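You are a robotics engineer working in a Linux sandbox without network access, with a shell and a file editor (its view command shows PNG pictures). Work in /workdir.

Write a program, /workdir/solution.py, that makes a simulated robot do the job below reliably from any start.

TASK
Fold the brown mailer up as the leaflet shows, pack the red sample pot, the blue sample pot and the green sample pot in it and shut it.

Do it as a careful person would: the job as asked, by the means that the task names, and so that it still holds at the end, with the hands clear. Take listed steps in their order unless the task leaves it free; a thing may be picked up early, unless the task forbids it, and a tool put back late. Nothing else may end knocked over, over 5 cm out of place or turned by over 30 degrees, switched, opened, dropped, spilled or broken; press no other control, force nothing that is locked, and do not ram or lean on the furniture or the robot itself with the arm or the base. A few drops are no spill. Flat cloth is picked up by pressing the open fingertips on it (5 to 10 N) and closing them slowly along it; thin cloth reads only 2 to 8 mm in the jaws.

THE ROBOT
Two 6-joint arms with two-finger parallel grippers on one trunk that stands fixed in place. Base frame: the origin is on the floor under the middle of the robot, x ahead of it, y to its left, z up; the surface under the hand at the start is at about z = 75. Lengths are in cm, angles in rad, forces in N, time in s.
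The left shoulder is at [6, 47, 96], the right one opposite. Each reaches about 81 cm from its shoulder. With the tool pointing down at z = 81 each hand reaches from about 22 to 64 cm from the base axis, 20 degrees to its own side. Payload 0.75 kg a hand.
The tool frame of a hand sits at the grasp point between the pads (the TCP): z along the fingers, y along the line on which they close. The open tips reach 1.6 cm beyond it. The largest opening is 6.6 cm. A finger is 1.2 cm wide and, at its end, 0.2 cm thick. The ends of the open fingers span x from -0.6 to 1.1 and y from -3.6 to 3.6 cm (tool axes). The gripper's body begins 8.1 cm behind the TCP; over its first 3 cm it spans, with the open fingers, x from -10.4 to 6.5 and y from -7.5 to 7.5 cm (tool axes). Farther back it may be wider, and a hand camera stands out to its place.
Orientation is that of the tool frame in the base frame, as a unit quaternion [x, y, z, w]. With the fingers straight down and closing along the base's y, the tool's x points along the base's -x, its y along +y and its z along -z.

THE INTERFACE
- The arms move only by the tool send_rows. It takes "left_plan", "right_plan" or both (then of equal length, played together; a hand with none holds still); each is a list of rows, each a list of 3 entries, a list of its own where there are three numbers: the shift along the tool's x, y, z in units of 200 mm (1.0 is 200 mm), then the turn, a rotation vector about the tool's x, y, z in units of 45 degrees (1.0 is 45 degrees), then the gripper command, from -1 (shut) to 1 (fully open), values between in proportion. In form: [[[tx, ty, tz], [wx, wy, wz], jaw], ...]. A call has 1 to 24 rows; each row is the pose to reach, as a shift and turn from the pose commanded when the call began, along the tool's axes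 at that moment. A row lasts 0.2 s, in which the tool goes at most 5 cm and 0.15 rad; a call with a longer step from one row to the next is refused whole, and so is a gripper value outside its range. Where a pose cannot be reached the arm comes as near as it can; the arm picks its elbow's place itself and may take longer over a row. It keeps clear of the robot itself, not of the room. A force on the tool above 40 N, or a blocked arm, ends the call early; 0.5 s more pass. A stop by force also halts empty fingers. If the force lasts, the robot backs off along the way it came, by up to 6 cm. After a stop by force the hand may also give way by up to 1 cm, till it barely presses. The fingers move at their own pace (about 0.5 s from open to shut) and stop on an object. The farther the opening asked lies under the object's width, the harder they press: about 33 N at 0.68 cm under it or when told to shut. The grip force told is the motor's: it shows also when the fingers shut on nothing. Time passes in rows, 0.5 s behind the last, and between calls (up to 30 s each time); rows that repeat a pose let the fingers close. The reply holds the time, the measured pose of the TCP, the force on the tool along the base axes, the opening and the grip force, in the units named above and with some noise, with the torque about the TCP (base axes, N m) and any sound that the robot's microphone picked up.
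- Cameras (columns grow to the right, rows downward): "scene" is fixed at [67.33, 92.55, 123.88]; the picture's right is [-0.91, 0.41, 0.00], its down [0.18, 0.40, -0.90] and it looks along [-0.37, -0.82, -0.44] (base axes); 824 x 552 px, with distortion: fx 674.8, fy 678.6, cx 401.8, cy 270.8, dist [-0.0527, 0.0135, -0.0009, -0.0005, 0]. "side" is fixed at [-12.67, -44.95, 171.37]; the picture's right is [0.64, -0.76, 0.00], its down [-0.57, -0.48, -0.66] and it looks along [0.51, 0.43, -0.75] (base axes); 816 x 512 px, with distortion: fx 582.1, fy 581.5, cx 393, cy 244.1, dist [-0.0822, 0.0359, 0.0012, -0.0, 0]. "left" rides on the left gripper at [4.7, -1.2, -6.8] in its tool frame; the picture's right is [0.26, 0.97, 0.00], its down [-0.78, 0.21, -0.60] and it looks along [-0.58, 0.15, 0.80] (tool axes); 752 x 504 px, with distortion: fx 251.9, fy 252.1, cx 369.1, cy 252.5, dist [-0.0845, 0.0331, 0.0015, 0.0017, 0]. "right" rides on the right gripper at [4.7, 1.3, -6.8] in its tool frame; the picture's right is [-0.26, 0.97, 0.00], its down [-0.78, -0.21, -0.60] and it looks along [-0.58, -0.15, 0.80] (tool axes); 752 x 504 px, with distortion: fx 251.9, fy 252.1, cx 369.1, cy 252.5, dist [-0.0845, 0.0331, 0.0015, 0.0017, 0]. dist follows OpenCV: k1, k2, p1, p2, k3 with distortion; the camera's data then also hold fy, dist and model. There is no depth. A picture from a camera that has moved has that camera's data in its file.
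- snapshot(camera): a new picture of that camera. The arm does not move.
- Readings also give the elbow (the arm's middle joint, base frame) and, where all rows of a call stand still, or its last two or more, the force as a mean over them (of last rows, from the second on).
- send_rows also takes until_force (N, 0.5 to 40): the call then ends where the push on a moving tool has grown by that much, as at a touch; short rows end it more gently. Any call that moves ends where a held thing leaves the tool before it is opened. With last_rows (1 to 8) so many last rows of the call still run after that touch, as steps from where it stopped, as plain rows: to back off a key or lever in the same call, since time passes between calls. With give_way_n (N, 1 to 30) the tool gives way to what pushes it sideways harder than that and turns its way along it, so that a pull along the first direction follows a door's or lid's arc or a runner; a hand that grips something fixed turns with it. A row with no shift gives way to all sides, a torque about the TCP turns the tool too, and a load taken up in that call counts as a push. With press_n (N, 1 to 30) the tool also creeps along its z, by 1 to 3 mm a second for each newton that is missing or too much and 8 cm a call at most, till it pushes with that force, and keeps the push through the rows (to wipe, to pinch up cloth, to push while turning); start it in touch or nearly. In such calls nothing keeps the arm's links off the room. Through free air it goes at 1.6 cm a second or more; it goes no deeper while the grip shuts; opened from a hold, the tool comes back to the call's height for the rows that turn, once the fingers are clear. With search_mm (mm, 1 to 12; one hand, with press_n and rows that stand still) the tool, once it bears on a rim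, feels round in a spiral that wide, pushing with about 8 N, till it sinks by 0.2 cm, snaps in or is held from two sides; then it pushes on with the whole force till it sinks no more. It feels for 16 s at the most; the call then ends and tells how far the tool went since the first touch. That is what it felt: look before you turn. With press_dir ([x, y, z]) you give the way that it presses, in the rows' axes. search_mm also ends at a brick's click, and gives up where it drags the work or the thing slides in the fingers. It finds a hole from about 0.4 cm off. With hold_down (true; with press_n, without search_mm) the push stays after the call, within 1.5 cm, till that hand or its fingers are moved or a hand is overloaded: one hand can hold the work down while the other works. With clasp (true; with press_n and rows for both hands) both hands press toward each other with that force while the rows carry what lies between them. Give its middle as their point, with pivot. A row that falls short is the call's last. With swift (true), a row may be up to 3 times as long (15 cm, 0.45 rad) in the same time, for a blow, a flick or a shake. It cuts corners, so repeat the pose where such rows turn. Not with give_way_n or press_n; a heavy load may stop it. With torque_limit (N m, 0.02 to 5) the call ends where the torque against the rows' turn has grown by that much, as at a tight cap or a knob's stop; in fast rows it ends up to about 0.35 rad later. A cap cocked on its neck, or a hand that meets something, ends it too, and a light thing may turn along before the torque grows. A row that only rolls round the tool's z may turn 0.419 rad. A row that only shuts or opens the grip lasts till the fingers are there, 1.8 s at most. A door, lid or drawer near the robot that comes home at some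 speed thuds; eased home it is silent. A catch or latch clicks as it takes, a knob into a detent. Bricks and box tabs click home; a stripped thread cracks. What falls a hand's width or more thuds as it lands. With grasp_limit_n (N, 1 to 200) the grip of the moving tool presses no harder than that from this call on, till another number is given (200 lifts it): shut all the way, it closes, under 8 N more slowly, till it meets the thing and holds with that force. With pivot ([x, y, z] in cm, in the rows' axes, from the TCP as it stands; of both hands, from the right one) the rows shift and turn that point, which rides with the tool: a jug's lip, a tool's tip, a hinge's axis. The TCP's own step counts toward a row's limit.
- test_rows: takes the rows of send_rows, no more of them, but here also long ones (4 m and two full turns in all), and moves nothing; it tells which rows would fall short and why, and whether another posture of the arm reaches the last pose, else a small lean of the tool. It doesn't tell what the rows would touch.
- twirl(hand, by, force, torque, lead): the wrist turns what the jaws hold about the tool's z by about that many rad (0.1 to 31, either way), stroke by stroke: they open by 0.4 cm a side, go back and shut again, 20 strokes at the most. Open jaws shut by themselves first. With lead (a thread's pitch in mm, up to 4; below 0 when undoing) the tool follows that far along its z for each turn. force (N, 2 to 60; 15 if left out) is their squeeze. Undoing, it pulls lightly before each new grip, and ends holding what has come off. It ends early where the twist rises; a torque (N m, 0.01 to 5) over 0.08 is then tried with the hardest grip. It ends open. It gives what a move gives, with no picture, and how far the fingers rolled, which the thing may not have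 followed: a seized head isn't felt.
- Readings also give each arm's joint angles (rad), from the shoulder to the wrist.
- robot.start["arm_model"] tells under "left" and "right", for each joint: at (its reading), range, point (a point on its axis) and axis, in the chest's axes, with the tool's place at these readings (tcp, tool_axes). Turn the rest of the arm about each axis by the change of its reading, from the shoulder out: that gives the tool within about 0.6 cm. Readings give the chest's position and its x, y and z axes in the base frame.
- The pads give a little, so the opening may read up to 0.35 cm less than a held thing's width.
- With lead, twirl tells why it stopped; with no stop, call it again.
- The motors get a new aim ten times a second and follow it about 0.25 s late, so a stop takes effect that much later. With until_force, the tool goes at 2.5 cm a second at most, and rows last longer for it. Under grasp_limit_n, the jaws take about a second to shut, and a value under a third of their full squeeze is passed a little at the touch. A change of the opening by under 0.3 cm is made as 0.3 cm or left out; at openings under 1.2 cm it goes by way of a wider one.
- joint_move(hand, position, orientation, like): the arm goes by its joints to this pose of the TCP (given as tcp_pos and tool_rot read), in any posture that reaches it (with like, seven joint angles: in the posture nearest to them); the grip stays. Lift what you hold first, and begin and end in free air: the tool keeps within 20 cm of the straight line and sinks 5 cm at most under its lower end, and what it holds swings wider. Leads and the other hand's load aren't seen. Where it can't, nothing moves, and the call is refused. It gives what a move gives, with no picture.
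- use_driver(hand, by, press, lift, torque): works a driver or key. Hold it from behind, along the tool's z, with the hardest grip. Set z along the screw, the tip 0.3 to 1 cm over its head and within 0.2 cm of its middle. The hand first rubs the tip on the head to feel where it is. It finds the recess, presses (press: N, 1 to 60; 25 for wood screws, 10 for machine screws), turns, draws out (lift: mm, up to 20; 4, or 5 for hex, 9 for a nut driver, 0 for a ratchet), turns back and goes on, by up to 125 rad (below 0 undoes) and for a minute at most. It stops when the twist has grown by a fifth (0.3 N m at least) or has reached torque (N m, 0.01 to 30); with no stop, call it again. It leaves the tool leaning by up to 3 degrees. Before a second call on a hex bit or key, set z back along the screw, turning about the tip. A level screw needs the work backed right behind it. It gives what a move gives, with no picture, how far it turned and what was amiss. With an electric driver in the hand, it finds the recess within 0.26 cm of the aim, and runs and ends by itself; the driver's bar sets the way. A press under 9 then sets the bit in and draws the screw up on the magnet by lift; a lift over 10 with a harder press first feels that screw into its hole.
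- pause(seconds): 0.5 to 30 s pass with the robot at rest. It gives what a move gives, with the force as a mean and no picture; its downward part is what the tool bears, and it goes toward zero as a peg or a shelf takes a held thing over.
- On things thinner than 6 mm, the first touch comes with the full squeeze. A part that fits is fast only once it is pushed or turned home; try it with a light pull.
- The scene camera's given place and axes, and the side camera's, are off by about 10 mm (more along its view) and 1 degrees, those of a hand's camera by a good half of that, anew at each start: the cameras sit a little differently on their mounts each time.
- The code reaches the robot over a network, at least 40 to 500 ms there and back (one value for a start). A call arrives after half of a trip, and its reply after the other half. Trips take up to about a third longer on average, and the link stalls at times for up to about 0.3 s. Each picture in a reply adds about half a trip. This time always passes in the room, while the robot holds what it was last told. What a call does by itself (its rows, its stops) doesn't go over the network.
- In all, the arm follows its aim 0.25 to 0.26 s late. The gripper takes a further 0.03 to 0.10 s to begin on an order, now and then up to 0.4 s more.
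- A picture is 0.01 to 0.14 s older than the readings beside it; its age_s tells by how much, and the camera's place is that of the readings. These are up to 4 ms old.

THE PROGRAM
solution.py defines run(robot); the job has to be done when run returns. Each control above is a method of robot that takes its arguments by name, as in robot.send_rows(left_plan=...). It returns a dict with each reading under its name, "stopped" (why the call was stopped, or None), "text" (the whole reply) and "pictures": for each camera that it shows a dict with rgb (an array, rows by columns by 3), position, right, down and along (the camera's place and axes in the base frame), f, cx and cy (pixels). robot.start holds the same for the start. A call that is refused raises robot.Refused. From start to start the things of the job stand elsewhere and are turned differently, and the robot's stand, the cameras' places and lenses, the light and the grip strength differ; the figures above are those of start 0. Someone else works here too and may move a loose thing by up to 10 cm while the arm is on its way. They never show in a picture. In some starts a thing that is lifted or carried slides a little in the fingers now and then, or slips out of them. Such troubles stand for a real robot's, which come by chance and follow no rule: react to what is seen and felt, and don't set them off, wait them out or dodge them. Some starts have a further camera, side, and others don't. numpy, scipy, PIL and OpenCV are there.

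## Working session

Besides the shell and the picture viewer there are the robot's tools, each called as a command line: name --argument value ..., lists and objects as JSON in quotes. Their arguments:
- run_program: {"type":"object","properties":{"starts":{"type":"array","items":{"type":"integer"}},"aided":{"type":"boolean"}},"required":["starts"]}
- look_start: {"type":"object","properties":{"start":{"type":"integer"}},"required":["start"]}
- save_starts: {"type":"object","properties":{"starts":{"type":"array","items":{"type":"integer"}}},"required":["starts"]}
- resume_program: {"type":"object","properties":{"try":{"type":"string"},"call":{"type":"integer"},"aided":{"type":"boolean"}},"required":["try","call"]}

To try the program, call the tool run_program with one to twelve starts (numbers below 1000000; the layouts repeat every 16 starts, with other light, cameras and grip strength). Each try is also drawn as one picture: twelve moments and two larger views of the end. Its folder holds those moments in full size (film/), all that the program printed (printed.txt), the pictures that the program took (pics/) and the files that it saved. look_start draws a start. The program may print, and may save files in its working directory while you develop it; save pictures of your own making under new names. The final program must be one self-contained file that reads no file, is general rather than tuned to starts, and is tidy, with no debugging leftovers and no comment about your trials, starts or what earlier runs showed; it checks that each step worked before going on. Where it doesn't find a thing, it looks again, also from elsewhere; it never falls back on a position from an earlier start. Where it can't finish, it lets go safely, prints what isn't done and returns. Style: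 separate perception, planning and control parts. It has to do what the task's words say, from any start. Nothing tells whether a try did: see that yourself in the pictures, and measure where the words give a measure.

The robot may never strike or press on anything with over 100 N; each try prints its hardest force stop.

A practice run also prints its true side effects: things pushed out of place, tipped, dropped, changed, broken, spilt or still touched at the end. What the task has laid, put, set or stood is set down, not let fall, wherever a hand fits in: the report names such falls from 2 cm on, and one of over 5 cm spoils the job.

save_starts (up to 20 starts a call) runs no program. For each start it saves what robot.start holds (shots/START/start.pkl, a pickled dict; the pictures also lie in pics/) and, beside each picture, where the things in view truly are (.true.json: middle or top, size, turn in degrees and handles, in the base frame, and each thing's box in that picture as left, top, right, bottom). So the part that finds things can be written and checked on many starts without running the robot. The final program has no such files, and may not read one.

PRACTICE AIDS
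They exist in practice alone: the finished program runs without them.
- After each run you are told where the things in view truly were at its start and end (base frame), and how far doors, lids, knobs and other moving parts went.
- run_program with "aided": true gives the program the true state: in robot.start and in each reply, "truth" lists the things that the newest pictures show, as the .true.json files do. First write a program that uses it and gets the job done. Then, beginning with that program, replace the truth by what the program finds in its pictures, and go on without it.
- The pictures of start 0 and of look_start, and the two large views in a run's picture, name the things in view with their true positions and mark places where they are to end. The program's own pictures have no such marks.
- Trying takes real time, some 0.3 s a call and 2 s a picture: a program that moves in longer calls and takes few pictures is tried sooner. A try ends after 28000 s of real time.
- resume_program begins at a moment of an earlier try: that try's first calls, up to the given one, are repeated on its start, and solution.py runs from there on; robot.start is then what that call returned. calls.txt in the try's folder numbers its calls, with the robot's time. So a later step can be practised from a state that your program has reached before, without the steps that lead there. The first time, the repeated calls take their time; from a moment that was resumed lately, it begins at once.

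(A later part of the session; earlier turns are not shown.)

View /workdir/tmp/m.png

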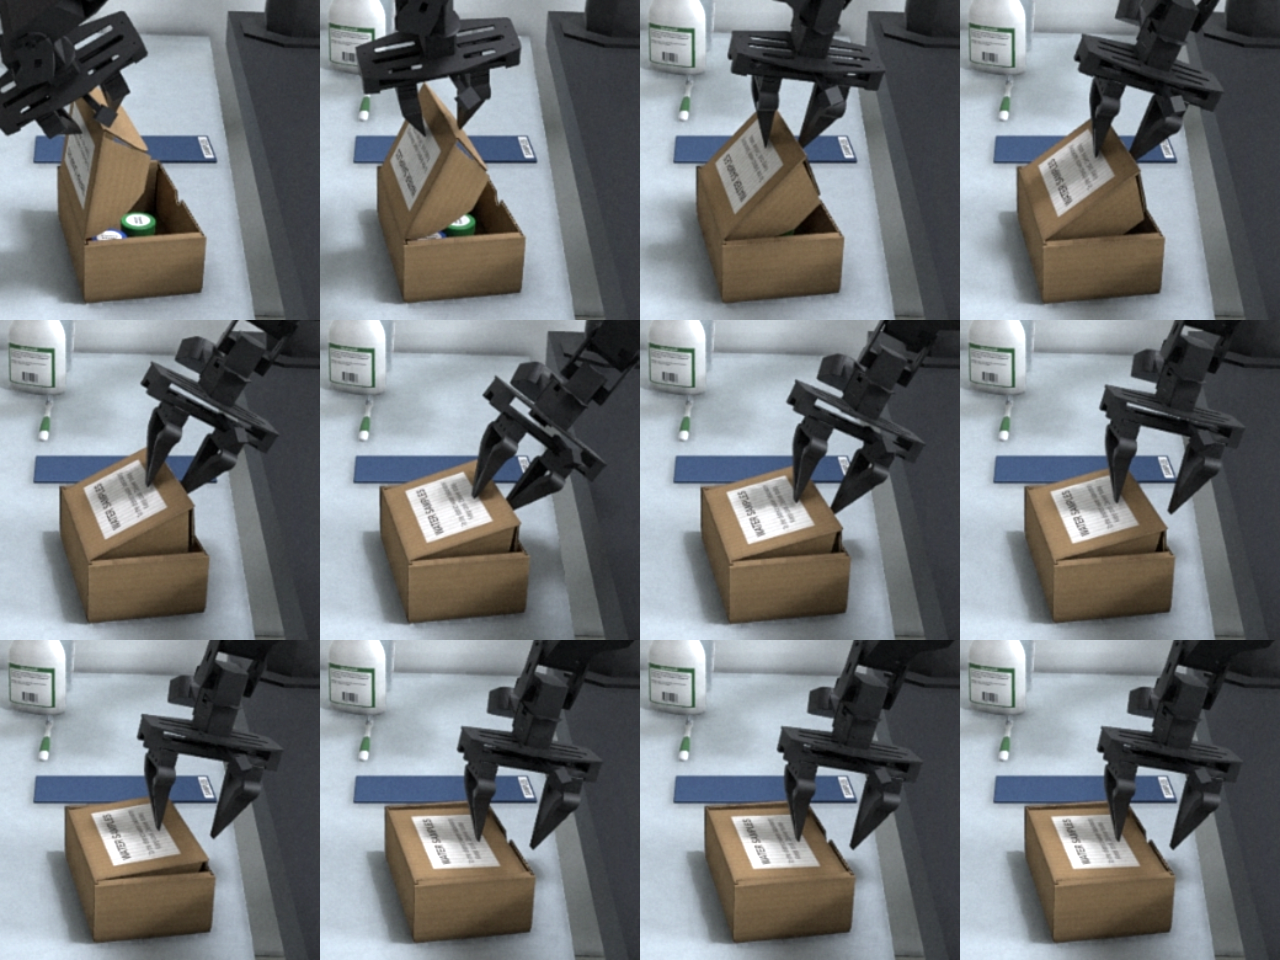

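```bash
cd /workdir && cat src/c_see.py | sed -n 1,260p
```

```text
# ======================================================================================
# Perception
# ======================================================================================

def sample(image, pixels):
    flat = pixels.reshape(-1, 2).astype(np.float32)
    padded = np.zeros((-(-len(flat) // 1024) * 1024 or 1024, 2), np.float32)
    padded[:len(flat)] = flat
    values = cv2.remap(np.asarray(image, np.float32), padded.reshape(-1, 1024, 2), None, cv2.INTER_LINEAR)
    return values.reshape(len(padded), *image.shape[2:])[:len(flat)].reshape(*pixels.shape[:-1], *image.shape[2:])


class View:
    """An undistorted, white-balanced picture with its camera's pose."""

    def __init__(self, picture):
        self.focal = np.array([picture["f"], picture.get("fy", picture["f"])])
        self.centre = np.array([picture["cx"], picture["cy"]])
        U, _, V = np.linalg.svd(np.c_[picture["right"], picture["down"], picture["along"]])
        self.camera = pose(U @ V, picture["position"])
        K = np.array([[self.focal[0], 0, self.centre[0]], [0, self.focal[1], self.centre[1]], [0, 0, 1]])
        lens = np.array(picture.get("dist", np.zeros(5)), float)
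        rgb = cv2.undistort(np.ascontiguousarray(picture["rgb"]), K, lens)
        self.shape = rgb.shape[:2]
        seen = cv2.undistort(np.full(self.shape, 255, np.uint8), K, lens)
        self.valid = cv2.erode(seen, np.ones((3, 3), np.uint8), borderValue=0) > 250
        smooth = cv2.GaussianBlur(rgb.astype(np.float32), (0, 0), 0.8)
        light = smooth.mean(2)
        tint = smooth / (light[..., None] + 1)
        grey = ((light > np.percentile(light, 40)) & (light < 245) & self.valid
                & (np.abs(tint[..., 0] - tint[..., 2]) < 0.25))
        self.rgb = smooth / np.median(tint[grey], 0)
        red, green, blue = self.rgb.transpose(2, 0, 1)
        self.light = self.rgb.mean(2)
        self.amber = red - blue
        self.warmth = self.amber / (red + blue + 12)
        hue = (red - green) / np.maximum(self.amber, 1)
        self.card = (self.warmth > 0.085) & (hue > 0.2) & (hue < 0.8) & self.valid
        self.white = 1.25 * np.median(self.light[self.card]) if self.card.sum() > 3000 else np.median(self.light[grey])
        self.bare = (self.warmth < 0.05) & (self.light > 0.45 * self.white) & self.valid

    def hide(self, balls):
        """Where the robot is in the way, the picture tells nothing of what lies behind."""
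        pixels = np.stack(np.meshgrid(*(np.arange(2, size, 4) for size in self.shape[::-1])), -1)
        points = self.on_plane(pixels.reshape(-1, 2), TABLE)
        hidden = out_of_sight(self.camera[:3, 3], points, balls) & (apply(inverse(self.camera), points)[:, 2] > 0)
        hidden = cv2.dilate(hidden.reshape(pixels.shape[:2]).astype(np.uint8), np.ones((3, 3), np.uint8))
        self.bare &= cv2.resize(hidden, self.shape[::-1], interpolation=cv2.INTER_NEAREST) == 0
        return self

    def project(self, points, camera=None):
        local = apply(inverse(self.camera if camera is None else camera), points)
        return local[..., :2] / np.maximum(local[..., 2:], 1e-3) * self.focal + self.centre

    def on_plane(self, pixels, z):
        pixels = np.asarray(pixels, float)
        rays = np.concatenate([(pixels - self.centre) / self.focal, np.ones_like(pixels[..., :1])], -1)
        rays = rays @ self.camera[:3, :3].T
        return self.camera[:3, 3] + rays * (z - self.camera[2, 3]) / rays[..., 2:]

    def pixel_rate(self, points, normals, camera):
        """How fast the pixels move along their normals as the points move."""
        local = apply(inverse(camera), points)
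        rate = normals * self.focal / local[:, 2:]
        return np.c_[rate, -(rate * local[:, :2]).sum(1) / local[:, 2]] @ camera[:3, :3].T

    def normals(self, points, tangents, camera):
        """Pixels of points on an edge, the edge's normals there and its length in pixels per cm."""
        pixels = self.project(points, camera)
        along = (self.project(points + 0.05 * tangents, camera) - pixels) / 0.05
        size = np.linalg.norm(along, axis=1) + 1e-9
        return pixels, along[:, ::-1] * [1, -1] / size[:, None], size


def profiles(pixels, normals, reach):
    """Offsets, and the pixels at these offsets along each normal."""
    offsets = np.arange(-reach - 3, reach + 4.0)
    return offsets, pixels[:, None] + offsets[:, None] * normals[:, None]


def step_position(values, offsets, best):
    """Where exactly each profile rises, round its best index."""
    window = values[np.arange(len(values))[:, None], best[:, None] + np.arange(7)]
    rise = np.maximum(np.diff(window), 0) ** 2
    return offsets[best] + 0.5 + (rise * np.arange(6)).sum(1) / (rise.sum(1) + 1e-9)


def robust_step(jacobian, errors, prior, sigmas, reach):
    """One damped step of a fit that shrugs off wrong edges; also gives the fit's information."""
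    step, damping = np.zeros(len(sigmas)), np.diag(1 / sigmas ** 2)
    for i in range(6):
        scale = max(0.6, reach / (3 + 2 * i))
        weights = 1 / (1 + ((errors - jacobian @ step) / scale) ** 2) / scale ** 2 / 6
        information = jacobian.T @ (weights[:, None] * jacobian) + damping
        step = np.linalg.solve(information, jacobian.T @ (weights * errors) - damping @ prior)
    return step, information


def sigmas_of(cm, degrees):
    return np.r_[np.broadcast_to(cm, 3), np.radians(np.broadcast_to(degrees, 3))]


# ---- the hand cameras on their mounts

def finger_edges(view, mount, width):
    """Points on the fingertips' outline (tip frame), their pixels and outward normals."""
    points, tangents, inside = [], [], []
    for finger in (1, -1):
        near, far = np.array([0.5, finger * width / 2, 0]), np.array([-0.5, finger * width / 2, 0])
        outer = near + [0, finger * 0.15, 0]
        outer_way, far_way = np.array([0.21, finger * 0.411, -1]), np.array([-0.339, finger * 0.088, -1])
        for start, way, shares in ((outer, outer_way, np.linspace(0.2, 3, 12)), (far, far_way, np.linspace(0.2, 3, 12)),
                                   (far, near - far, np.linspace(0.15, 0.85, 8))):
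            points += [start + way * share for share in shares]
            tangents += [way] * len(shares)
            inside += [(outer + far + outer_way + far_way) / 2] * len(shares)
    pixels, normals, _ = view.normals(np.array(points), np.array(tangents), mount)
    outward = np.sign(((pixels - view.project(inside, mount)) * normals).sum(1))
    return np.array(points), pixels, normals * outward[:, None]


def find_mount(view, nominal, width):
    """The camera's pose in the tip frame, from the open fingers in its picture; None if they don't show."""
    points, _, normals = finger_edges(view, nominal, width)
    steps = np.arange(-1.8, 1.81, 0.2)
    shifts = np.stack(np.meshgrid(steps, steps, steps), -1).reshape(-1, 3)
    pixels = view.project(points[None] - shifts[:, None], nominal)
    log_red = np.log(cv2.GaussianBlur(view.rgb[..., 0], (0, 0), 1.5) + 10)
    contrast = np.clip(sample(log_red, pixels + 4 * normals) - sample(log_red, pixels - 4 * normals), -0.5, 0.5)
    mount = shifted(nominal, shifts[np.argmax(contrast.mean(1) - 0.01 * (shifts ** 2).sum(1))])
    for reach in (8, 5, 3, 3):
        points, pixels, normals = finger_edges(view, mount, width)
        offsets, line = profiles(pixels, normals, reach)
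        red = sample(view.rgb[..., 0], line)
        rise = (red[:, 4:-2] - red[:, 2:-4]) / (red[:, 4:-2] + red[:, 2:-4] + 10)
        errors, found = step_position(red, offsets, rise.argmax(1)), rise.max(1) > 0.1
        rate = view.pixel_rate(points, normals, mount)
        jacobian = -np.c_[rate, np.cross(points - mount[:3, 3], rate)]
        step, _ = robust_step(jacobian[found], errors[found], difference(mount, nominal), sigmas_of(0.6, 0.5), reach)
        mount = nudged(mount, step)
    return mount if np.mean(found & (np.abs(errors) < 1)) > 0.6 else None


# ---- the mailer

def in_front(corners, near=0.8):
    """The part of a polygon (camera frame) that lies before the lens."""
    kept = []
    for a, b in zip(corners, np.roll(corners, -1, 0)):
        if a[2] > near:
            kept.append(a)
        if (a[2] > near) != (b[2] > near):
            kept.append(a + (b - a) * (near - a[2]) / (b[2] - a[2]))
    return np.array(kept)


def silhouette(view, mailer, camera):
    mask, to_camera = np.zeros(view.shape, np.uint8), inverse(camera)
    for name, panel in PANELS.items():
        for z in (-CARD / 2, 0, CARD / 2):
            corners = in_front(apply(to_camera @ mailer.frames[name], at_height(panel.corners, z)))
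            if len(corners) > 2:
                cv2.fillPoly(mask, [np.round(view.project(corners, np.eye(4)) * 8).astype(np.int32)], 1, 8, 3)
    return cv2.morphologyEx(mask, cv2.MORPH_CLOSE, np.ones((3, 3), np.uint8))


RIM_OWNERS = np.concatenate([[name] * len(panel.rim) for name, panel in PANELS.items()])
RIM_CARRIERS = {hinge: np.array([carried_by(hinge, name) for name in RIM_OWNERS]) for hinge in PANELS}


def outline(view, mailer, camera):
    """The model's rim points on its silhouette: their indices, places, pixels and outward normals."""
    mask = silhouette(view, mailer, camera).astype(np.float32)
    points = np.vstack([apply(mailer.frames[name], panel.rim) for name, panel in PANELS.items()])
    tangents = np.vstack([panel.along @ mailer.frames[name][:3, :3].T for name, panel in PANELS.items()])
    pixels, normals, size = view.normals(points, tangents, camera)
    ahead, behind = sample(mask, pixels + 2.5 * normals), sample(mask, pixels - 2.5 * normals)
    normals[ahead > behind] *= -1
    twins = pixels.reshape(-1, 2, 2)[:, ::-1].reshape(-1, 2)
    depth = apply(inverse(camera), points)[:, 2]
    keep = ((np.abs(ahead - behind) > 0.9) & (((pixels - twins) * normals).sum(1) >= 0) & (depth > 2)
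            & (pixels > 3).all(1) & (pixels < np.array(view.shape[::-1]) - 4).all(1)
            & (size * depth / view.focal[0] > 0.24))
    return np.flatnonzero(keep), points[keep], pixels[keep], normals[keep]


def card_edges(view, pixels, normals, reach):
    """How far along each normal the brown ends against a bare background, and whether it does."""
    offsets, line = profiles(pixels, normals, reach)
    amber, card, warmth, light, valid = (sample(image, line) for image in
                                         (view.amber, view.card, view.warmth, view.light, view.valid))
    drop = (amber[:, 2:-4] - amber[:, 4:-2]) / np.maximum(amber[:, :-6], 4)
    good = ((card[:, :-6] > 0.5) & (warmth[:, 6:] < 0.5 * warmth[:, :-6]) & (valid[:, 6:] > 0.99)
            & (light[:, 6:] > 0.33 * view.white) & (drop > 0.2))
    best = np.argmax(np.where(good, np.minimum(drop, 0.6) - 0.25 * np.abs(offsets[3:-3]) / reach, -9), 1)
    return step_position(-amber, offsets, best), good.any(1)


STANDING = sigmas_of([5, 5, 0.02], [0.1, 0.1, 15])
HELD = sigmas_of([1, 1, 0.5], 3)
FIXED = sigmas_of(0.001, 0.001)
KNOWN_CAMERA, LOOSE_CAMERA = sigmas_of(0.08, 0.3), sigmas_of(3, 10)
Fit = namedtuple("Fit", "mailer cameras match edges spread")


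def fit_mailer(views, guess, hinges=None, freedom=STANDING, camera_slack=KNOWN_CAMERA,
               reaches=(25, 20, 12, 8, 5, 3, 3)):
    """Fits the model's outline to the pictures; hinges maps the free creases to how unsure they are."""
    hinges = hinges or {}
    mailer, cameras, own = guess, [view.camera for view in views], 6 + len(hinges)
    sigmas = np.r_[freedom, list(hinges.values()), np.tile(camera_slack, len(views))]
    for reach in reaches:
        jacobians, errors, hits = [], [], 0
        for i, (view, camera) in enumerate(zip(views, cameras)):
            index, points, pixels, normals = outline(view, mailer, camera)
            error, found = card_edges(view, pixels, normals, reach)
            rate = view.pixel_rate(points, normals, camera)
            J = np.zeros((len(points), len(sigmas)))
            J[:, :6] = np.c_[rate, np.cross(points - mailer.place[:3, 3], rate)]
            for k, name in enumerate(hinges):
                frame, panel = mailer.frames[name], PANELS[name]
                swing = np.cross(frame[:3, :3] @ panel.axis, points - apply(frame, panel.hinge))
                J[:, 6 + k] = np.radians((rate * swing).sum(1)) * RIM_CARRIERS[name][index]
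            J[:, own + 6 * i:own + 6 * i + 6] = -np.c_[rate, np.cross(points - camera[:3, 3], rate)]
            jacobians.append(J[found])
            errors.append(error[found])
            hits += np.sum(found & (np.abs(error) < 1.5))
        prior = np.r_[difference(mailer.place, guess.place), [mailer.angles[n] - guess.angles[n] for n in hinges],
                      np.ravel([difference(camera, view.camera) for camera, view in zip(cameras, views)])]
        step, information = robust_step(np.vstack(jacobians), np.concatenate(errors), prior, sigmas, reach)
        mailer = Mailer(nudged(mailer.place, step[:6]),
                        mailer.angles | {name: mailer.angles[name] + step[6 + k] for k, name in enumerate(hinges)})
        cameras = [nudged(camera, change) for camera, change in zip(cameras, step[own:].reshape(-1, 6))]
    spread = np.sqrt(np.diag(np.linalg.inv(information)))
    match = min(agreement(view, mailer, camera) for view, camera in zip(views, cameras))
    return Fit(mailer, cameras, match, hits, dict(zip(hinges, spread[6:])) | {"place": spread[:3].max()})


def agreement(view, mailer, camera):
    """The share of the model's silhouette, and of the card close round it, on which the picture agrees."""
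    mask = silhouette(view, mailer, camera)
    outside = cv2.distanceTransform(1 - mask, cv2.DIST_L2, 3)
    core = cv2.erode(mask, np.ones((5, 5), np.uint8))
    label = in_front(apply(inverse(camera) @ mailer.frames["lid"], at_height(LABEL, 0)))
    if len(label) > 2 and apply(inverse(mailer.frames["lid"]), camera[:3, 3])[2] < 0:
        cv2.fillPoly(core, [np.round(view.project(label, np.eye(4))).astype(np.int32)], 0)
    core = core > 0
    right = np.sum(core & view.card)
    return right / (right + np.sum(core & view.bare) + np.sum(view.card & (outside > 2.5) & (outside < 15)) + 1)


def search_mailer(view, guess, span, turn, step):
    """Slides and turns the model over the table till it covers the most brown."""
    evidence = cv2.GaussianBlur(view.card.astype(np.float32) - view.bare, (0, 0), 2)
    points = guess.points(rims=False)[::3] - guess.place[:3, 3]
    steps = np.arange(-span, span + 0.01, step)
    centres = guess.place[:3, 3] + at_height(np.stack(np.meshgrid(steps, steps), -1).reshape(-1, 2), 0)
    best = (-np.inf, None)
    for angle in np.arange(-turn, turn + 0.01, 4 * step):
        R = rot_z(np.radians(angle))
```

View /workdir/runs/067_start3/o017.jpg

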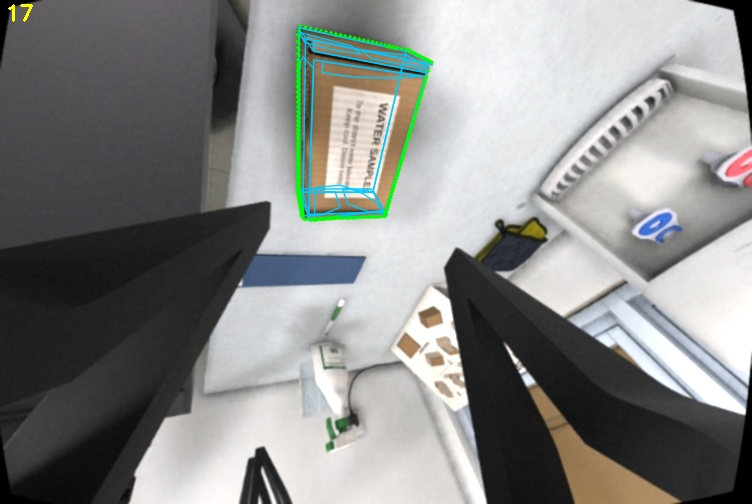

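```bash
cd /workdir && sed -n 260,360p src/c_see.py && grep -n "^class \|^def \|^    def " src/d_plan.py && cat tmp/p6.py tmp/p1.py
```

```text
        R = rot_z(np.radians(angle))
        scores = sample(evidence, view.project(centres[:, None] + points @ R.T)).mean(1)
        if scores.max() > best[0]:
            best = (scores.max(), pose(R @ guess.place[:3, :3], centres[scores.argmax()]))
    return guess.placed(best[1])


def recognise(view, guesses, hinges, freedom):
    """The best fit from any of the guesses; where none is good, it is sought farther off and with looser creases."""
    def best(fits):
        return max(enumerate(fits), key=lambda pair: pair[1].match - 0.003 * (pair[0] > 0))[1]
    fit = best([fit_mailer([view], guess, hinges, freedom) for guess in guesses])
    if fit.match < 0.97:
        moved = [search_mailer(view, guess, span=14, turn=40, step=1.25) for guess in guesses]
        fit = best([fit, *(fit_mailer([view], guess, hinges, freedom) for guess in moved)])
    if fit.match < 0.97:
        loose = {name: 8 for name in PANELS if name in ("front", "lid", "tuck") or name.endswith(("ear", "wing"))}
        fit = best([fit, fit_mailer([view], fit.mailer, loose | hinges, freedom)])
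    return fit


def locate_camera(view, blank):
    """The pose of a hand's camera in the flat blank's frame, or None where the blank doesn't show well."""
    for span in (0, 5, 12):
        seen = search_mailer(view, blank, span, turn=2 * span, step=1.25)
        fit = fit_mailer([view], seen, freedom=FIXED, camera_slack=LOOSE_CAMERA,
                         reaches=(40, 40, 30, 20, 12, 8, 5, 3, 3, 3))
        if fit.match > 0.96 and fit.edges > 100:
            return inverse(seen.place) @ fit.cameras[0]
    return None


def fit_offsets(arms, shots, guess):
    """The joints' zero offsets and the blank's place, from (hand, joint readings, tip pose on the blank).

    Also gives how badly each shot fits: about 1 for a good one."""
    def misfits(x):
        place, rows = on_table(*x[12:]), []
        for name, readings, tip in shots:
            i = 6 * HANDS.index(name)
            change = difference(arms[name].forward(readings + x[i:i + 6]) @ inverse(tip), place)
            rows.append(change / sigmas_of(0.1, 0.4))
        return np.array(rows)
    x = least_squares(lambda x: np.r_[misfits(x).ravel(), x[:12] / 0.05],
                      np.r_[np.zeros(12), guess[:2, 3], heading_of(guess)], loss="soft_l1").x
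    return dict(zip(HANDS, x[:12].reshape(2, 6))), on_table(*x[12:]), np.sqrt((misfits(x) ** 2).mean(1))


# ---- the pots and their board

def top_view(view, centre, z, half, step):
    """The picture as it would look from straight above on the plane at z, and the place of each pixel."""
    steps = np.arange(-half, half + step / 2, step)
    grid = np.stack([*np.meshgrid(centre[0] + steps, centre[1] + steps), np.full((len(steps),) * 2, z)], -1)
    return sample(view.rgb * view.valid[..., None], view.project(grid)), grid


def colourfulness(rgb, colour):
    channel = ("red", "green", "blue").index(colour)
    others = np.delete(rgb, channel, -1)
    rival = others.max(-1) if colour != "red" else others[..., 0] + 2 * np.maximum(others[..., 0] - others[..., 1], 0)
    return (rgb[..., channel] - rival) / (rgb[..., channel] + 25)


def find_pot(view, colour, near, z, half=22):
    """The middle of the lid, at height z, that has a white label in a ring of this colour; or None."""
    step = 0.1
    rgb, grid = top_view(view, near, z, half, step)
    tint = np.minimum(cv2.GaussianBlur(colourfulness(rgb, colour), (0, 0), 1), 0.3)
    ring = [np.roll(tint, np.round(np.multiply(cos_sin(a), 1.62 / step)).astype(int), (0, 1)) for a in range(0, 360, 24)]
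    paleness = cv2.GaussianBlur(rgb.min(2) / (rgb.max(2) + 15), (0, 0), 0.5 / step)
    score = np.sort(ring, 0)[2:8].mean(0) * (paleness > 0.65) * (cv2.GaussianBlur(rgb.min(2), (0, 0), 5) > 0.4 * view.white)
    if score.max() < 0.08:
        return None
    centre = grid.reshape(-1, 3)[score.argmax()]
    ways = at_height(np.transpose(cos_sin(np.arange(0, 360, 10))), 0)
    radii = np.arange(0.7, 1.9, 0.03)
    for _ in range(3):
        white = sample(view.rgb.min(2), view.project(centre + radii[None, :, None] * ways[:, None]))
        edge = radii[4:-4][np.argmax(white[:, :-8] - white[:, 8:], 1)]
        circle = least_squares(lambda x: edge - x[2] - ways[:, :2] @ x[:2], [0, 0, 1.3], loss="cauchy", f_scale=0.06).x
        centre = centre + [*circle[:2], 0]
    return centre if 1.0 < circle[2] < 1.7 else None


def find_board(view, pots):
    """The corners of the blue board under the pots, or None."""
    step = 0.25
    rgb, grid = top_view(view, np.mean(pots, 0), TABLE + BOARD, 24, step)
    blue = cv2.morphologyEx((colourfulness(rgb, "blue") > 0.11).astype(np.uint8), cv2.MORPH_OPEN, np.ones((3, 3)))
    count, labels = cv2.connectedComponents(cv2.morphologyEx(blue, cv2.MORPH_CLOSE, np.ones((9, 9))))
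    close = np.min([np.linalg.norm(grid[..., :2] - pot[:2], axis=2) for pot in pots], 0) < 4.5
    votes = np.bincount(labels[close], minlength=count)[1:]
    if not votes.any():
        return None
    centre, size, angle = cv2.minAreaRect(grid[labels == 1 + votes.argmax()][:, :2].astype(np.float32))
    return cv2.boxPoints((centre, np.add(size, 1.0), angle)) if 7 < min(size) < 14 and 19 < max(size) < 30 else None
12:def placed(place, ways):
17:def eased(ways):
21:def between(a, b, share):
25:def subdivide(first, ways, step, turn):
35:def shortest_route(nodes, weights, passable):
58:def level_route(start, goal, gap):
63:    def clear(spot):
67:    def passable(a, b):
81:def halfway(start, goal):
87:def straight_legs(arm, start, goal):
97:def platform_gap(balls):
102:class Room:
106:    def __init__(self, hands):
110:    def other(self, hand):
113:    def fixed_gap(self, balls, fingers=True):
126:    def ball_gap(balls, others):
129:    def free_gap(self, hand, width, alone=False):
139:    def route(self, hand, goal, width):
173:    def margin(self, hand, ways, q, others, slack=0.0):
186:    def best_posture(self, hand, ways, others=None, slack=0.0):
195:    def footprint_gap(self, angles):
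210:    def work_margin(self, place, work, hold, needed):
222:    def choose_place(self, liked, shape, work, tilt=np.eye(4)):
251:    def slide_route(self, goal):
260:    def drag_leg(self, goal):
267:    def pot_route(self, hand, goal):
280:    def in_mailer(self, point):
284:    def packed(self, colour):
287:    def pot_top(self, point):
292:    def without(self, *colours):
298:    def depth_in_board(self, point):
302:    def transfer(self, hand, pot, releases, needed):
317:    def choose_transfer(self, colour):
330:    def handover_spots(self):
338:    def blinds(self, hand, balls):
343:    def viewpoints(self, hand, points, azimuths, leans, distances, count):
361:def telling_postures(hand, options, target, count):
363:    def information(q):
382:def card_gap(ways, angles):
390:def drag_presses(arm, place):
399:def dragging(path, press):
414:def strip_holds():
419:def edge_lift(edge, inward, length, angle):
429:def ear_lift(end, angle):
433:def ear_grasp(end, wall, ear, out=0.0, width=0.0):
443:def wall_swing(end, beyond):
450:def tipping(side, angles):
459:def approach(way, distance):
464:def wall_hold(side, v, lean, roll):
469:def balanced_holds(side, tilt):
475:def aside_holds(side):
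480:def flap_fold(hinge, outward, inward, R, crease):
492:def ear_fold(end, side, wall, lean=64):
499:def on_inner_wall(side, outer, inner, u, radius):
505:def strip_raise(side, lean=70):
515:def roll_push(side, outer, inner):
528:def strip_roll(side, outer=53, inner=80):
537:def strip_presses(side):
544:def pot_release(colour):
550:def setting_down(release):
557:def lid_hold(side, lean=75):
562:def wing_fold(side, lean=72):
567:def tuck_roll(lean=84):
575:def corner_pinch(angles, spare=0.0):
587:def lid_push(lid, lean, width, force):
595:def shutting(angles):
import sys; sys.path.insert(0,'/workdir/tmp')
from p1 import *
def parked(j):
    for h in (j.left,j.right):
        q=h.posture(pose(leaning(0,0),j.PARKING[h.name]),np.array([0,0,2,0,1,0])); h.q=q; j.link.reply[h.name+'_joint angles']=list(np.insert(q,2,0)); h.way=Way(h.arm.forward(q))
for i in map(int,sys.argv[1:]) if __name__=="__main__" else []:
    j=mk(i); parked(j); j.room.mailer=Mailer(on_table(38,16,0),tray_shape()); t0=time.time(); s=f'{i}'
    unheld = [setting_down(pot_release(c)) for c in COLOURS]
    work = Work(j.right, [wing_fold(-1)], j.left, [tuck_roll(), wing_fold(1)], [*unheld, shutting(tray_shape() | {"tuck": 72})])
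    try:
        place,hold=j.room.without(*COLOURS).choose_place((37,max(17,j.room.board[:,1].max()+17),5),j.mailer.angles,work); j.room.mailer=j.mailer.placed(place)
        s+=f' {xyh(place)} m{j.room.without(*COLOURS).work_margin(place,work,hold,0):.1f} {time.time()-t0:.0f}s'
        for c in COLOURS:
            while not j.room.packed(c):
                t0=time.time(); h,w=j.room.choose_transfer(c); R=j.room.without(c); q=R.best_posture(h,w)[0]
                T=shifted(w[1].pose,(8 if h is j.left else 1.8)*UP); h.q=h.posture(T,q); h.way=Way(T); n=len(R.pot_route(h,w[-1].pose)); parked(j)
                j.room.pots[c]=j.room.pot_top(w[-1].pose[:3,3]); s+=f' {c[0]}:{h.name[0]}{n}'+(f'{w[-1].pose[:2,3]}' if h is j.right else '')+(f'({time.time()-t0:.0f}s)' if time.time()-t0>3 else '')
    except Trouble as e:
        s+=f' {e}'
        if 'room' in str(e):
            for p in work.holds: why(j.room,j.right,placed(j.mailer.place,p))
            for p in [*work.paths,*work.unheld]: print('-'); why(j.room,j.left,placed(j.mailer.place,p))
    print(s,flush=True)
import sys; sys.path.insert(0,'/workdir/dev')
from dv import *
class Fake:
    def __init__(s,i): s.start=start(i)
def mk(i):
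    j=Job(Fake(i)); T=truth(i); j.room.mailer=Mailer(true_place(T['brown mailer']))
    P=[np.array([*T[c+' sample pot']['centre'][:2],78.9]) for c in COLOURS]; j.room.pots=dict(zip(COLOURS,P)); d=unit(P[2]-P[0])[:2]; n=d[::-1]*[1,-1]
    j.room.board=np.array([P[1][:2]+a*12.5*d+b*5*n for a,b in((1,1),(1,-1),(-1,-1),(-1,1))]); return j
if __name__=='__main__':
  for i in (0,1,2,4,6,8,10):
    j=mk(i); s=f'{i}'
    for end in (1,-1):
        t0=time.time()
        paths = [[ear_grasp(end, 0, 50, out=4.5, width=3), *wall_swing(end, 50)], [ear_lift(end, a) for a in (0, 45, 95)]]
        try:
            goal,hold=j.room.choose_place((39, 19, 0) if end > 0 else (43, 19, -10), [j.mailer.angles],j.right, strip_holds(), j.left, paths)
            s+=f' {xyh(goal)} v{hold[0].pose[1,3]} {j.room.work_margin(goal,j.right,hold,j.left,paths,0):.1f} {time.time()-t0:.0f}s'; s+=f' n{len(j.room.slide_route(goal))}'
            j.room.mailer=Mailer(goal,{'back':88})
        except Trouble as e: s+=f' {e} {time.time()-t0:.0f}s'
    print(s)
```

```bash
cd /workdir && sed -n 1,380p src/d_plan.py && sed -n 540,556p src/d_plan.py
```

```text
# ======================================================================================
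# Planning
# ======================================================================================

# One station of a hand's path: its tip frame, its opening and the force it should give there.
Way = namedtuple("Way", "pose width push", defaults=(OPEN, np.zeros(3)))
# One hand keeps the mailer in one of the holds while the other follows the paths; the unheld ones need no hold.
Work = namedtuple("Work", "holder holds worker paths unheld", defaults=((),))
POT_GRIP, POT_OPENING, POT_LOOSE = 1.8, 5.6, 4.6


def placed(place, ways):
    """Ways given in the mailer's frame, in the base frame."""
    return [Way(place @ way.pose, way.width, place[:3, :3] @ way.push) for way in ways]


def eased(ways):
    return [Way(way.pose, way.width) for way in ways]


def between(a, b, share):
    return Way(blend(a.pose, b.pose, share), a.width + share * (b.width - a.width), a.push + share * (b.push - a.push))


def subdivide(first, ways, step, turn):
    """The path from first through the ways, in steps no longer than these (cm, rad)."""
    steps = []
    for a, b in zip([first, *ways], ways):
        distance, angle = apart(a.pose, b.pose)
        count = int(max(1, np.ceil(distance / step), np.ceil(angle / turn)))
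        steps += [between(a, b, (i + 1) / count) for i in range(count)]
    return steps


def shortest_route(nodes, weights, passable):
    """The cheapest chain of passable links from the first node to the second, or None."""
    nodes = np.array(nodes)
    costs = np.linalg.norm((nodes[:, None] - nodes[None]) * weights, axis=2)
    costs += 0.1 * costs[0, 1] + 1e-6
    checked = set()
    for _ in range(600):
        lengths, before = dijkstra(costs, indices=0, return_predecessors=True)
        if np.isinf(lengths[1]):
            break
        chain = [1]
        while chain[0]:
            chain.insert(0, before[chain[0]])
        for link in zip(chain, chain[1:]):
            if link not in checked and not passable(*nodes[list(link)]):
                costs[link] = costs[link[::-1]] = np.inf
                break
            checked.add(link)
        else:
            return list(nodes[chain[1:]])
    return None


def level_route(start, goal, gap):
    """Spots (x, y, heading) that lead from start to goal with room to spare, as gap tells it."""
    ends, weights = np.array([start, goal]), np.array([1, 1, 0.35])
    rooms = np.array([gap(end) for end in ends])

    def clear(spot):
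        away = np.linalg.norm((ends - spot) * weights, axis=1)
        return gap(spot) > min(2.0, *(rooms + 0.2 * away - 0.4))

    def passable(a, b):
        return all(map(clear, np.linspace(a, b, int(np.linalg.norm((b - a) * weights)) + 2)))

    if passable(*ends):
        return list(ends)
    chance = np.random.default_rng(0)
    for spread in (4, 8):
        nodes = start + (goal - start) * chance.uniform(size=(150, 1)) + chance.normal(size=(150, 3)) * [spread, spread, 12]
        route = shortest_route([*ends, *filter(clear, nodes)], weights, passable)
        if route:
            return [start, *route]
    raise Trouble("no free way over the table")


def halfway(start, goal):
    """A posture near the middle between two in which the wrist is not stretched out."""
    return max((start + (goal - start) * share for share in (0.5, 0.4, 0.6, 0.3, 0.7)),
               key=lambda q: min(abs(q[4]), BENT_WRIST))


def straight_legs(arm, start, goal):
    """A move of the joints, cut into legs on which the tool swings little from its straight line."""
    path = np.array([apply(arm.forward(q), -TIP[:3, 3]) for q in np.linspace(start, goal, 9)])
    swing = np.linalg.norm(path - np.linspace(path[0], path[-1], 9), axis=1).max()
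    if swing < 12 and path[:, 2].min() > min(path[0, 2], path[-1, 2]) - 3 and np.abs(goal - start).max() < 2.2:
        return [goal]
    middle = halfway(start, goal)
    return straight_legs(arm, start, middle) + straight_legs(arm, middle, goal)


def platform_gap(balls):
    x, _, z, r = balls.T
    return (np.hypot(np.maximum(x - PLATFORM_FRONT, 0), np.maximum(z - PLATFORM_TOP, 0)) - r).min()


class Room:
    """What is known to stand on the table, and how the arms keep clear of it."""
    FAR, NEAR, ENOUGH = 67.0, 67.0, 1.5

    def __init__(self, hands):
        self.hands = hands
        self.mailer, self.board, self.pots = None, None, {}

    def other(self, hand):
        return next(h for h in self.hands.values() if h is not hand)

    def fixed_gap(self, balls, fingers=True):
        """How far the spheres are from the table, the robot's platform, the pots and the things beyond them."""
        x, y, z, r = balls.T
        solid = np.ones(len(r), bool) if fingers else r > 1
        gaps = [(z - r - TABLE)[solid], platform_gap(balls) - 0.5]
        for pot in self.pots.values():
            beside = np.maximum(np.hypot(x - pot[0], y - pot[1]) - POT_RADIUS, 0)
            gaps.append(np.hypot(beside, np.maximum(z - pot[2], 0)) - r)
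        edge = -25 if self.board is None else self.board[:, 1].min() - 12
        gaps.append(np.linalg.norm(np.maximum([39 - x, y - edge, z - TABLE - 28], 0), axis=0) - r)
        return min(gap.min() for gap in gaps)

    @staticmethod
    def ball_gap(balls, others):
        return (cdist(balls[:, :3], others[:, :3]) - balls[:, 3:] - others[:, 3]).min()

    def free_gap(self, hand, width, alone=False):
        """A function that tells how far the arm is from everything in a posture; alone, the other arm doesn't count."""
        others, card = self.other(hand).balls(), cKDTree(self.mailer.points())

        def gap(q):
            balls = hand.arm.balls(q, width)
            return min(self.fixed_gap(balls), np.inf if alone else self.ball_gap(balls, others) - 0.5,
                       (card.query(balls[:, :3])[0] - balls[:, 3]).min() - 0.4)
        return gap

    def route(self, hand, goal, width):
        """Postures that lead the arm to the goal through free air, with as much room to spare as can be had."""
        arm, gap = hand.arm, self.free_gap(hand, width)
        ends = [(arm.forward(q)[:3, 3], gap(q)) for q in (hand.q, goal)]
        farthest = np.max([(self.FAR, self.NEAR), arm.extent(hand.q) + 1, arm.extent(goal) + 1], 0)

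        def clear(q, care):
            tip = arm.forward(q)[:3, 3]
            needed = min(4 * care, *(room - 0.3 + 0.2 * care * np.linalg.norm(tip - end) for end, room in ends))
            return gap(q) > needed and np.all(arm.extent(q) < farthest + 5 * (1 - care))

        def passable(a, b, care):
            count = int(np.abs(b - a) @ [55, 50, 45, 14, 22, 12] / 3) + 2
            return all(clear(a + (b - a) * share, care) for share in (np.arange(1, count) * 0.618) % 1)

        if passable(hand.q, goal, 1.0):
            return [goal]
        nodes, chance = [], np.random.default_rng(0)
        for q in (hand.q, goal):
            T = arm.forward(q)
            for rise, back in ((6, 0), (12, 0), (22, 0), (0, 7), (6, 7), (14, 10)):
                nodes += arm.postures(shifted(T, rise * UP - back * T[:3, 2]))
            for lift, bend in ((0.2, 0.1), (0.5, 0.45), (0.8, 0.7), (1.1, 0.9), (0.8, 0.3), (1.3, 0.7)):
                nodes += [np.r_[q[:3] + [0, -lift, bend], wrist[3:]] for wrist in (hand.q, goal)]
        for spread, care in ((0.5, 1.0), (1.0, 0.85), (1.0, 0.65), (1.5, 0.4)):
            shares = chance.uniform(size=(60, 1))
            nodes += list(hand.q + (goal - hand.q) * shares + [0, -0.25, -0.15, 0, 0, 0]
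                          + spread * chance.normal(size=(60, 6)) * [0.3, 0.35, 0.35, 0.5, 0.5, 0.5])
            free = [q for q in nodes if hand.within_limits(q) > 0.05 and abs(q[4]) > BENT_WRIST and clear(q, care)]
            route = shortest_route([hand.q, goal, *free], np.array([2, 2, 2, 1, 1, 0.7]), partial(passable, care=care))
            if route:
                return route
        raise Trouble(f"no free way for the {hand.name} arm")

    def margin(self, hand, ways, q, others, slack=0.0):
        """The least margin (cm) to obstacles and joint limits on a path begun in posture q."""
        least = np.inf
        for way in [ways[0], *subdivide(ways[0], ways[1:], 5.0, 0.3)]:
            following = hand.posture(way.pose, q)
            if following is None or np.abs(following - q).max() > 0.9:
                return -np.inf
            q, balls = following, hand.arm.balls(following, way.width)
            least = min(least, 15 * hand.within_limits(q), 7 * abs(q[4]) - 0.5, 5 * (q[2] - BENT_ELBOW),
                        self.fixed_gap(balls, fingers=False), platform_gap(balls) - slack, self.FAR - np.max(balls[:, 0] + balls[:, 3]),
                        np.inf if others is None else self.ball_gap(balls, others))
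        return least

    def best_posture(self, hand, ways, others=None, slack=0.0):
        """The posture in which to begin a path, and the path's margin."""
        options = [(q, self.margin(hand, ways, q, others, slack)) for q in hand.arm.postures(ways[0].pose)]

        def merit(option):
            q, margin = option
            return min(margin, self.ENOUGH) - 0.02 * np.abs(q - hand.q).sum() - 0.3 * max(abs(q[3]), abs(q[5]), 2.1)
        return max(options, key=merit, default=(None, -np.inf))

    def footprint_gap(self, angles):
        """A function that tells how far the mailer, so folded, is from the other things at any place."""
        local = Mailer(np.eye(4), angles).points()[::2]
        things = [at_height(polygon_grid(self.board, 0.8), TABLE + BOARD)]
        things += [pot + [*np.multiply(cos_sin(a), POT_RADIUS), -z] for pot in self.pots.values()
                   if not self.in_mailer(pot) for a in range(0, 360, 30) for z in (0, 1.5)]
        tree = cKDTree(np.vstack(things))

        def gap(place):
            x, y, z = (points := apply(place, local)).T
            high = z > TABLE + 2
            return min(tree.query(points, distance_upper_bound=6)[0].min() - 0.4, self.FAR + 4 - x.max(),
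                       np.min(x[high] - PLATFORM_FRONT, initial=np.inf), x.min() - 12)
        return gap

    def work_margin(self, place, work, hold, needed):
        """The least margin of a piece of work with the mailer at about this place; ends early below needed."""
        q, least = self.best_posture(work.holder, placed(place, hold), slack=self.ENOUGH)
        if least < needed:
            return least
        holding = work.holder.arm.balls(work.holder.posture(place @ hold[-1].pose, q), hold[-1].width)
        for path, others in [*((path, holding) for path in work.paths), *((path, None) for path in work.unheld)]:
            least = min(least, self.best_posture(work.worker, placed(place, path), others, self.ENOUGH)[1])
            if least < needed:
                break
        return least

    def choose_place(self, liked, shape, work, tilt=np.eye(4)):
        """The place and the hold that leave the work enough margin, near the liked (x, y, heading).

        Places where the wrist reaches far out, where unseen things may stand, are shunned."""
        gap = self.footprint_gap(shape)
        wrists = np.array([apply(tilt @ way.pose, -UP * Arm.HAND) for path in work.paths for way in path])

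        def cost(spot):
            reach = np.hypot(*apply(on_table(*spot), wrists)[:, :2].T).max()
            return 0.04 * np.linalg.norm((spot - liked) * [1, 1, 0.3]) + 0.1 * np.clip(reach + 5 - self.NEAR, 0, 7)

        spots = [np.add(liked, (dx, dy, turn)) for dx in range(-8, 9, 2) for dy in np.arange(-6, 17, 1.5)
                 for turn in range(-28, 29, 7)]
        here = spot_of(self.mailer.place)
        ranked = sorted([(cost(here) - 0.3, here), *((cost(spot), spot) for spot in spots)], key=lambda pair: pair[0])
        best = (-np.inf, None, None)
        for spot_cost, spot in ranked:
            needed, place = max(best[0] + spot_cost, 0.3), on_table(*spot) @ tilt
            if needed >= self.ENOUGH:
                break
            free = min(self.ENOUGH, gap(place))
            for hold in work.holds if free > max(needed, 0.8) else []:
                margin = min(free, self.work_margin(place, work, hold, needed))
                if margin > needed:
                    best, needed = (margin - spot_cost, place, hold), margin
        if best[1] is None:
            raise Trouble("no room to work on the mailer")
        return best[1:]

    def slide_route(self, goal):
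        """Places through which the mailer slides to the goal without meeting the other things.

        It goes tipped as it is at that end of the way at which it is tipped more."""
        gap, tipped = self.footprint_gap(self.mailer.angles), min(self.mailer.place, goal, key=lambda T: T[2, 2])
        tilt = inverse(on_table(*spot_of(tipped))) @ tipped
        spots = level_route(spot_of(self.mailer.place), spot_of(goal), lambda spot: gap(on_table(*spot) @ tilt))
        return [on_table(*spot) @ tilt for spot in spots]

    def drag_leg(self, goal):
        """The first places of a slide, as far as the blank may go unwatched: it strays by a share of its way."""
        gap, (start, *places) = self.footprint_gap(self.mailer.angles), self.slide_route(goal)
        steps = [way.pose for way in subdivide(Way(start), [Way(places[0])], 1.0, 0.04)]
        count = next((i for i, place in enumerate(steps) if i > max(3, 3 * gap(place))), len(steps))
        return [start, steps[count - 1]]

    def pot_route(self, hand, goal):
        """Tip poses that take a held pot upright, at its present height, to above the goal."""
        start, free = hand.way.pose, self.free_gap(hand, 2 * POT_RADIUS)

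        def tip(spot):
            return pose(rot_z(np.radians(spot[2])) @ start[:3, :3], [*spot[:2], start[2, 3]])

        def gap(spot):
            q = hand.posture(tip(spot), hand.q)
            return -np.inf if q is None or abs(q[4]) < 0.15 else free(q)
        turn = np.degrees(difference(goal, start)[5])
        return [tip(spot) for spot in level_route(np.r_[start[:2, 3], 0], np.r_[goal[:2, 3], turn], gap)]

    def in_mailer(self, point):
        u, v, _ = apply(inverse(self.mailer.place), point)
        return abs(u) < HALF_DEPTH and abs(v) < HALF_WIDTH

    def packed(self, colour):
        return colour in self.pots and self.in_mailer(self.pots[colour])

    def pot_top(self, point):
        """The middle of the lid of a pot that stands at this point: in the mailer, on the board or on the table."""
        floor = CARD if self.in_mailer([*point[:2], TABLE]) else BOARD if self.depth_in_board(point) > 0 else 0
        return np.array([*point[:2], TABLE + floor + POT_HEIGHT])

    def without(self, *colours):
        """The room as it is once these pots are out of the way."""
        room = copy(self)
        room.pots = {name: pot for name, pot in self.pots.items() if name not in colours}
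        return room

    def depth_in_board(self, point):
        return -np.inf if self.board is None else cv2.pointPolygonTest(
            np.float32(self.board), tuple(map(float, point[:2])), True)

    def transfer(self, hand, pot, releases, needed):
        """The path from a grasp of the pot to one of the releases that leaves most margin, if more than needed."""
        gap, best = self.free_gap(hand, POT_OPENING, alone=True), (needed, None)
        for release in releases:
            for turn in (0, -20, 20, -40, 40, -60, -80):
                grasp = pose(rot_z(np.radians(turn)) @ release[:3, :3], pot - POT_GRIP * UP)
                ways = [Way(shifted(grasp, rise * UP), POT_OPENING) for rise in (6, 0, 8)] + setting_down(release)
                q, margin = self.best_posture(hand, ways)
                if margin > best[0]:
                    margin = min(margin, gap(q), gap(hand.posture(grasp, q)) + 0.3, self.ENOUGH) - 0.002 * abs(turn)
                    best = max(best, (margin, ways), key=lambda option: option[0])
            if best[0] > self.ENOUGH - 0.3:
                break
        return best[1]

    def choose_transfer(self, colour):
        """The hand that moves a pot next, and its path: the left into the mailer, else the right to within its reach."""
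        room, (left, right) = self.without(colour), self.hands.values()
        pot, release = self.pots[colour], self.mailer.place @ pot_release(colour)
        if ways := room.transfer(left, pot, [release], 0.4):
            return left, ways
        for spot in self.handover_spots():
            azimuth = np.degrees(np.arctan2(*(spot - right.arm.shoulder)[1::-1]))
            releases = [pose(leaning(azimuth - turn, lean), spot - POT_GRIP * UP) for lean in (5, 18, 30) for turn in (0, 30)]
            if room.transfer(left, spot, [release], 0.5) and (ways := room.transfer(right, pot, releases, 0.6)):
                return right, ways
        raise Trouble(f"no hand gets the {colour} pot to the mailer")

    def handover_spots(self):
        """Free spots for a pot within the reach of both hands, the handiest first."""
        card = cKDTree(self.mailer.points()[:, :2])
        spots = [(x, y) for x in np.arange(26, 49, 2.0) for y in np.arange(-14, 14, 2.0)]
        spots = [spot for spot in spots if abs(self.depth_in_board(spot)) > 3 and card.query(spot)[0] > 7
                 and all(np.linalg.norm(pot[:2] - spot) > 7 for pot in self.pots.values())]
        return [self.pot_top(spot) for spot in sorted(spots, key=lambda spot: np.linalg.norm(np.subtract(spot, (33, 1))))]

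    def blinds(self, hand, balls):
        """The spheres that may stand before a hand's camera."""
        pots = [[*(pot - UP * POT_HEIGHT / 2), 2.8] for pot in self.pots.values()]
        return np.vstack([balls[:FINGER_BALLS], self.other(hand).balls(), *pots])

    def viewpoints(self, hand, points, azimuths, leans, distances, count):
        """Free postures from which the hand's camera sees the most of these points."""
        gap, chance, found = self.free_gap(hand, OPEN), np.random.default_rng(0), []
        for _ in range(100 * count):
            sight = leaning(chance.uniform(*sorted(azimuths)), chance.uniform(*leans), chance.uniform(-180, 180))
            R = sight @ rot_y(np.radians(14))
            T = pose(R, points.mean(0) - sight[:, 2] * chance.uniform(*distances) - R @ hand.mount[:3, 3])
            for q in hand.arm.postures(T):
                if (hand.within_limits(q) > 0.08 and abs(q[4]) > BENT_WRIST and hand.arm.extent(q)[1] < self.NEAR
                        and gap(q) > 3.5):
                    x, y, z = apply(inverse(T @ hand.mount), points).T
                    hidden = out_of_sight((T @ hand.mount)[:3, 3], points, self.blinds(hand, hand.arm.balls(q, OPEN)))
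                    found.append((np.mean((np.abs(x) < 1.35 * z) & (np.abs(y) < 0.95 * z) & ~hidden), q))
            if len(found) >= 3 * count:
                break
        return [q for _, q in sorted(found, key=lambda pair: -pair[0])[:max(count, len(found) // 3)]]


def telling_postures(hand, options, target, count):
    """The postures whose pictures of the target tell most about the joints' offsets."""
    def information(q):
        _, points, axes = hand.arm.chain(q)
        J = np.c_[np.cross(axes, target - points), axes].T
        J = np.c_[J, np.eye(6)[:, [0, 1, 5]]] / sigmas_of(0.1, 0.4)[:, None]
        return J.T @ J
    known, chosen = np.diag(np.r_[np.full(6, 400.0), 1e-2, 1e-2, 1.0]), [hand.q]
    for _ in range(count):
        options = [q for q in options if np.abs(q - chosen[-1]).max() > 0.4] or options
        chosen.append(max(options, key=lambda q: np.linalg.slogdet(known + information(q))[1]
                          - 0.05 * np.abs(q - chosen[-1]).sum()))
        known = known + information(chosen[-1])
    return chosen[1:]


# ---- paths, in the mailer's frame

TIPPED = 13

    return [approach(Way(pose(leaning(azimuth, 20, roll), spot), 0.0), 3)
            for azimuth, roll in ((0, 90), (0, -90), (-90 * side, 0), (-90 * side, 180))]


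def pot_release(colour):
    """The tip's pose where a pot is set down; the pots stand staggered, so that the fingers have room."""
    u, v, azimuth, lean = {"red": (2.4, -3.2, -15, 24), "blue": (2.4, 3.2, 15, 24), "green": (-1.3, 0, 0, 11)}[colour]
    return pose(leaning(azimuth, lean, 180), [u, v, CARD + POT_HEIGHT - POT_GRIP])


def setting_down(release):
    return [Way(shifted(release, rise * UP), POT_LOOSE) for rise in (8, 0)]


LID_FOOT = np.array([HALF_DEPTH, 0, WALL + CARD / 2])
```

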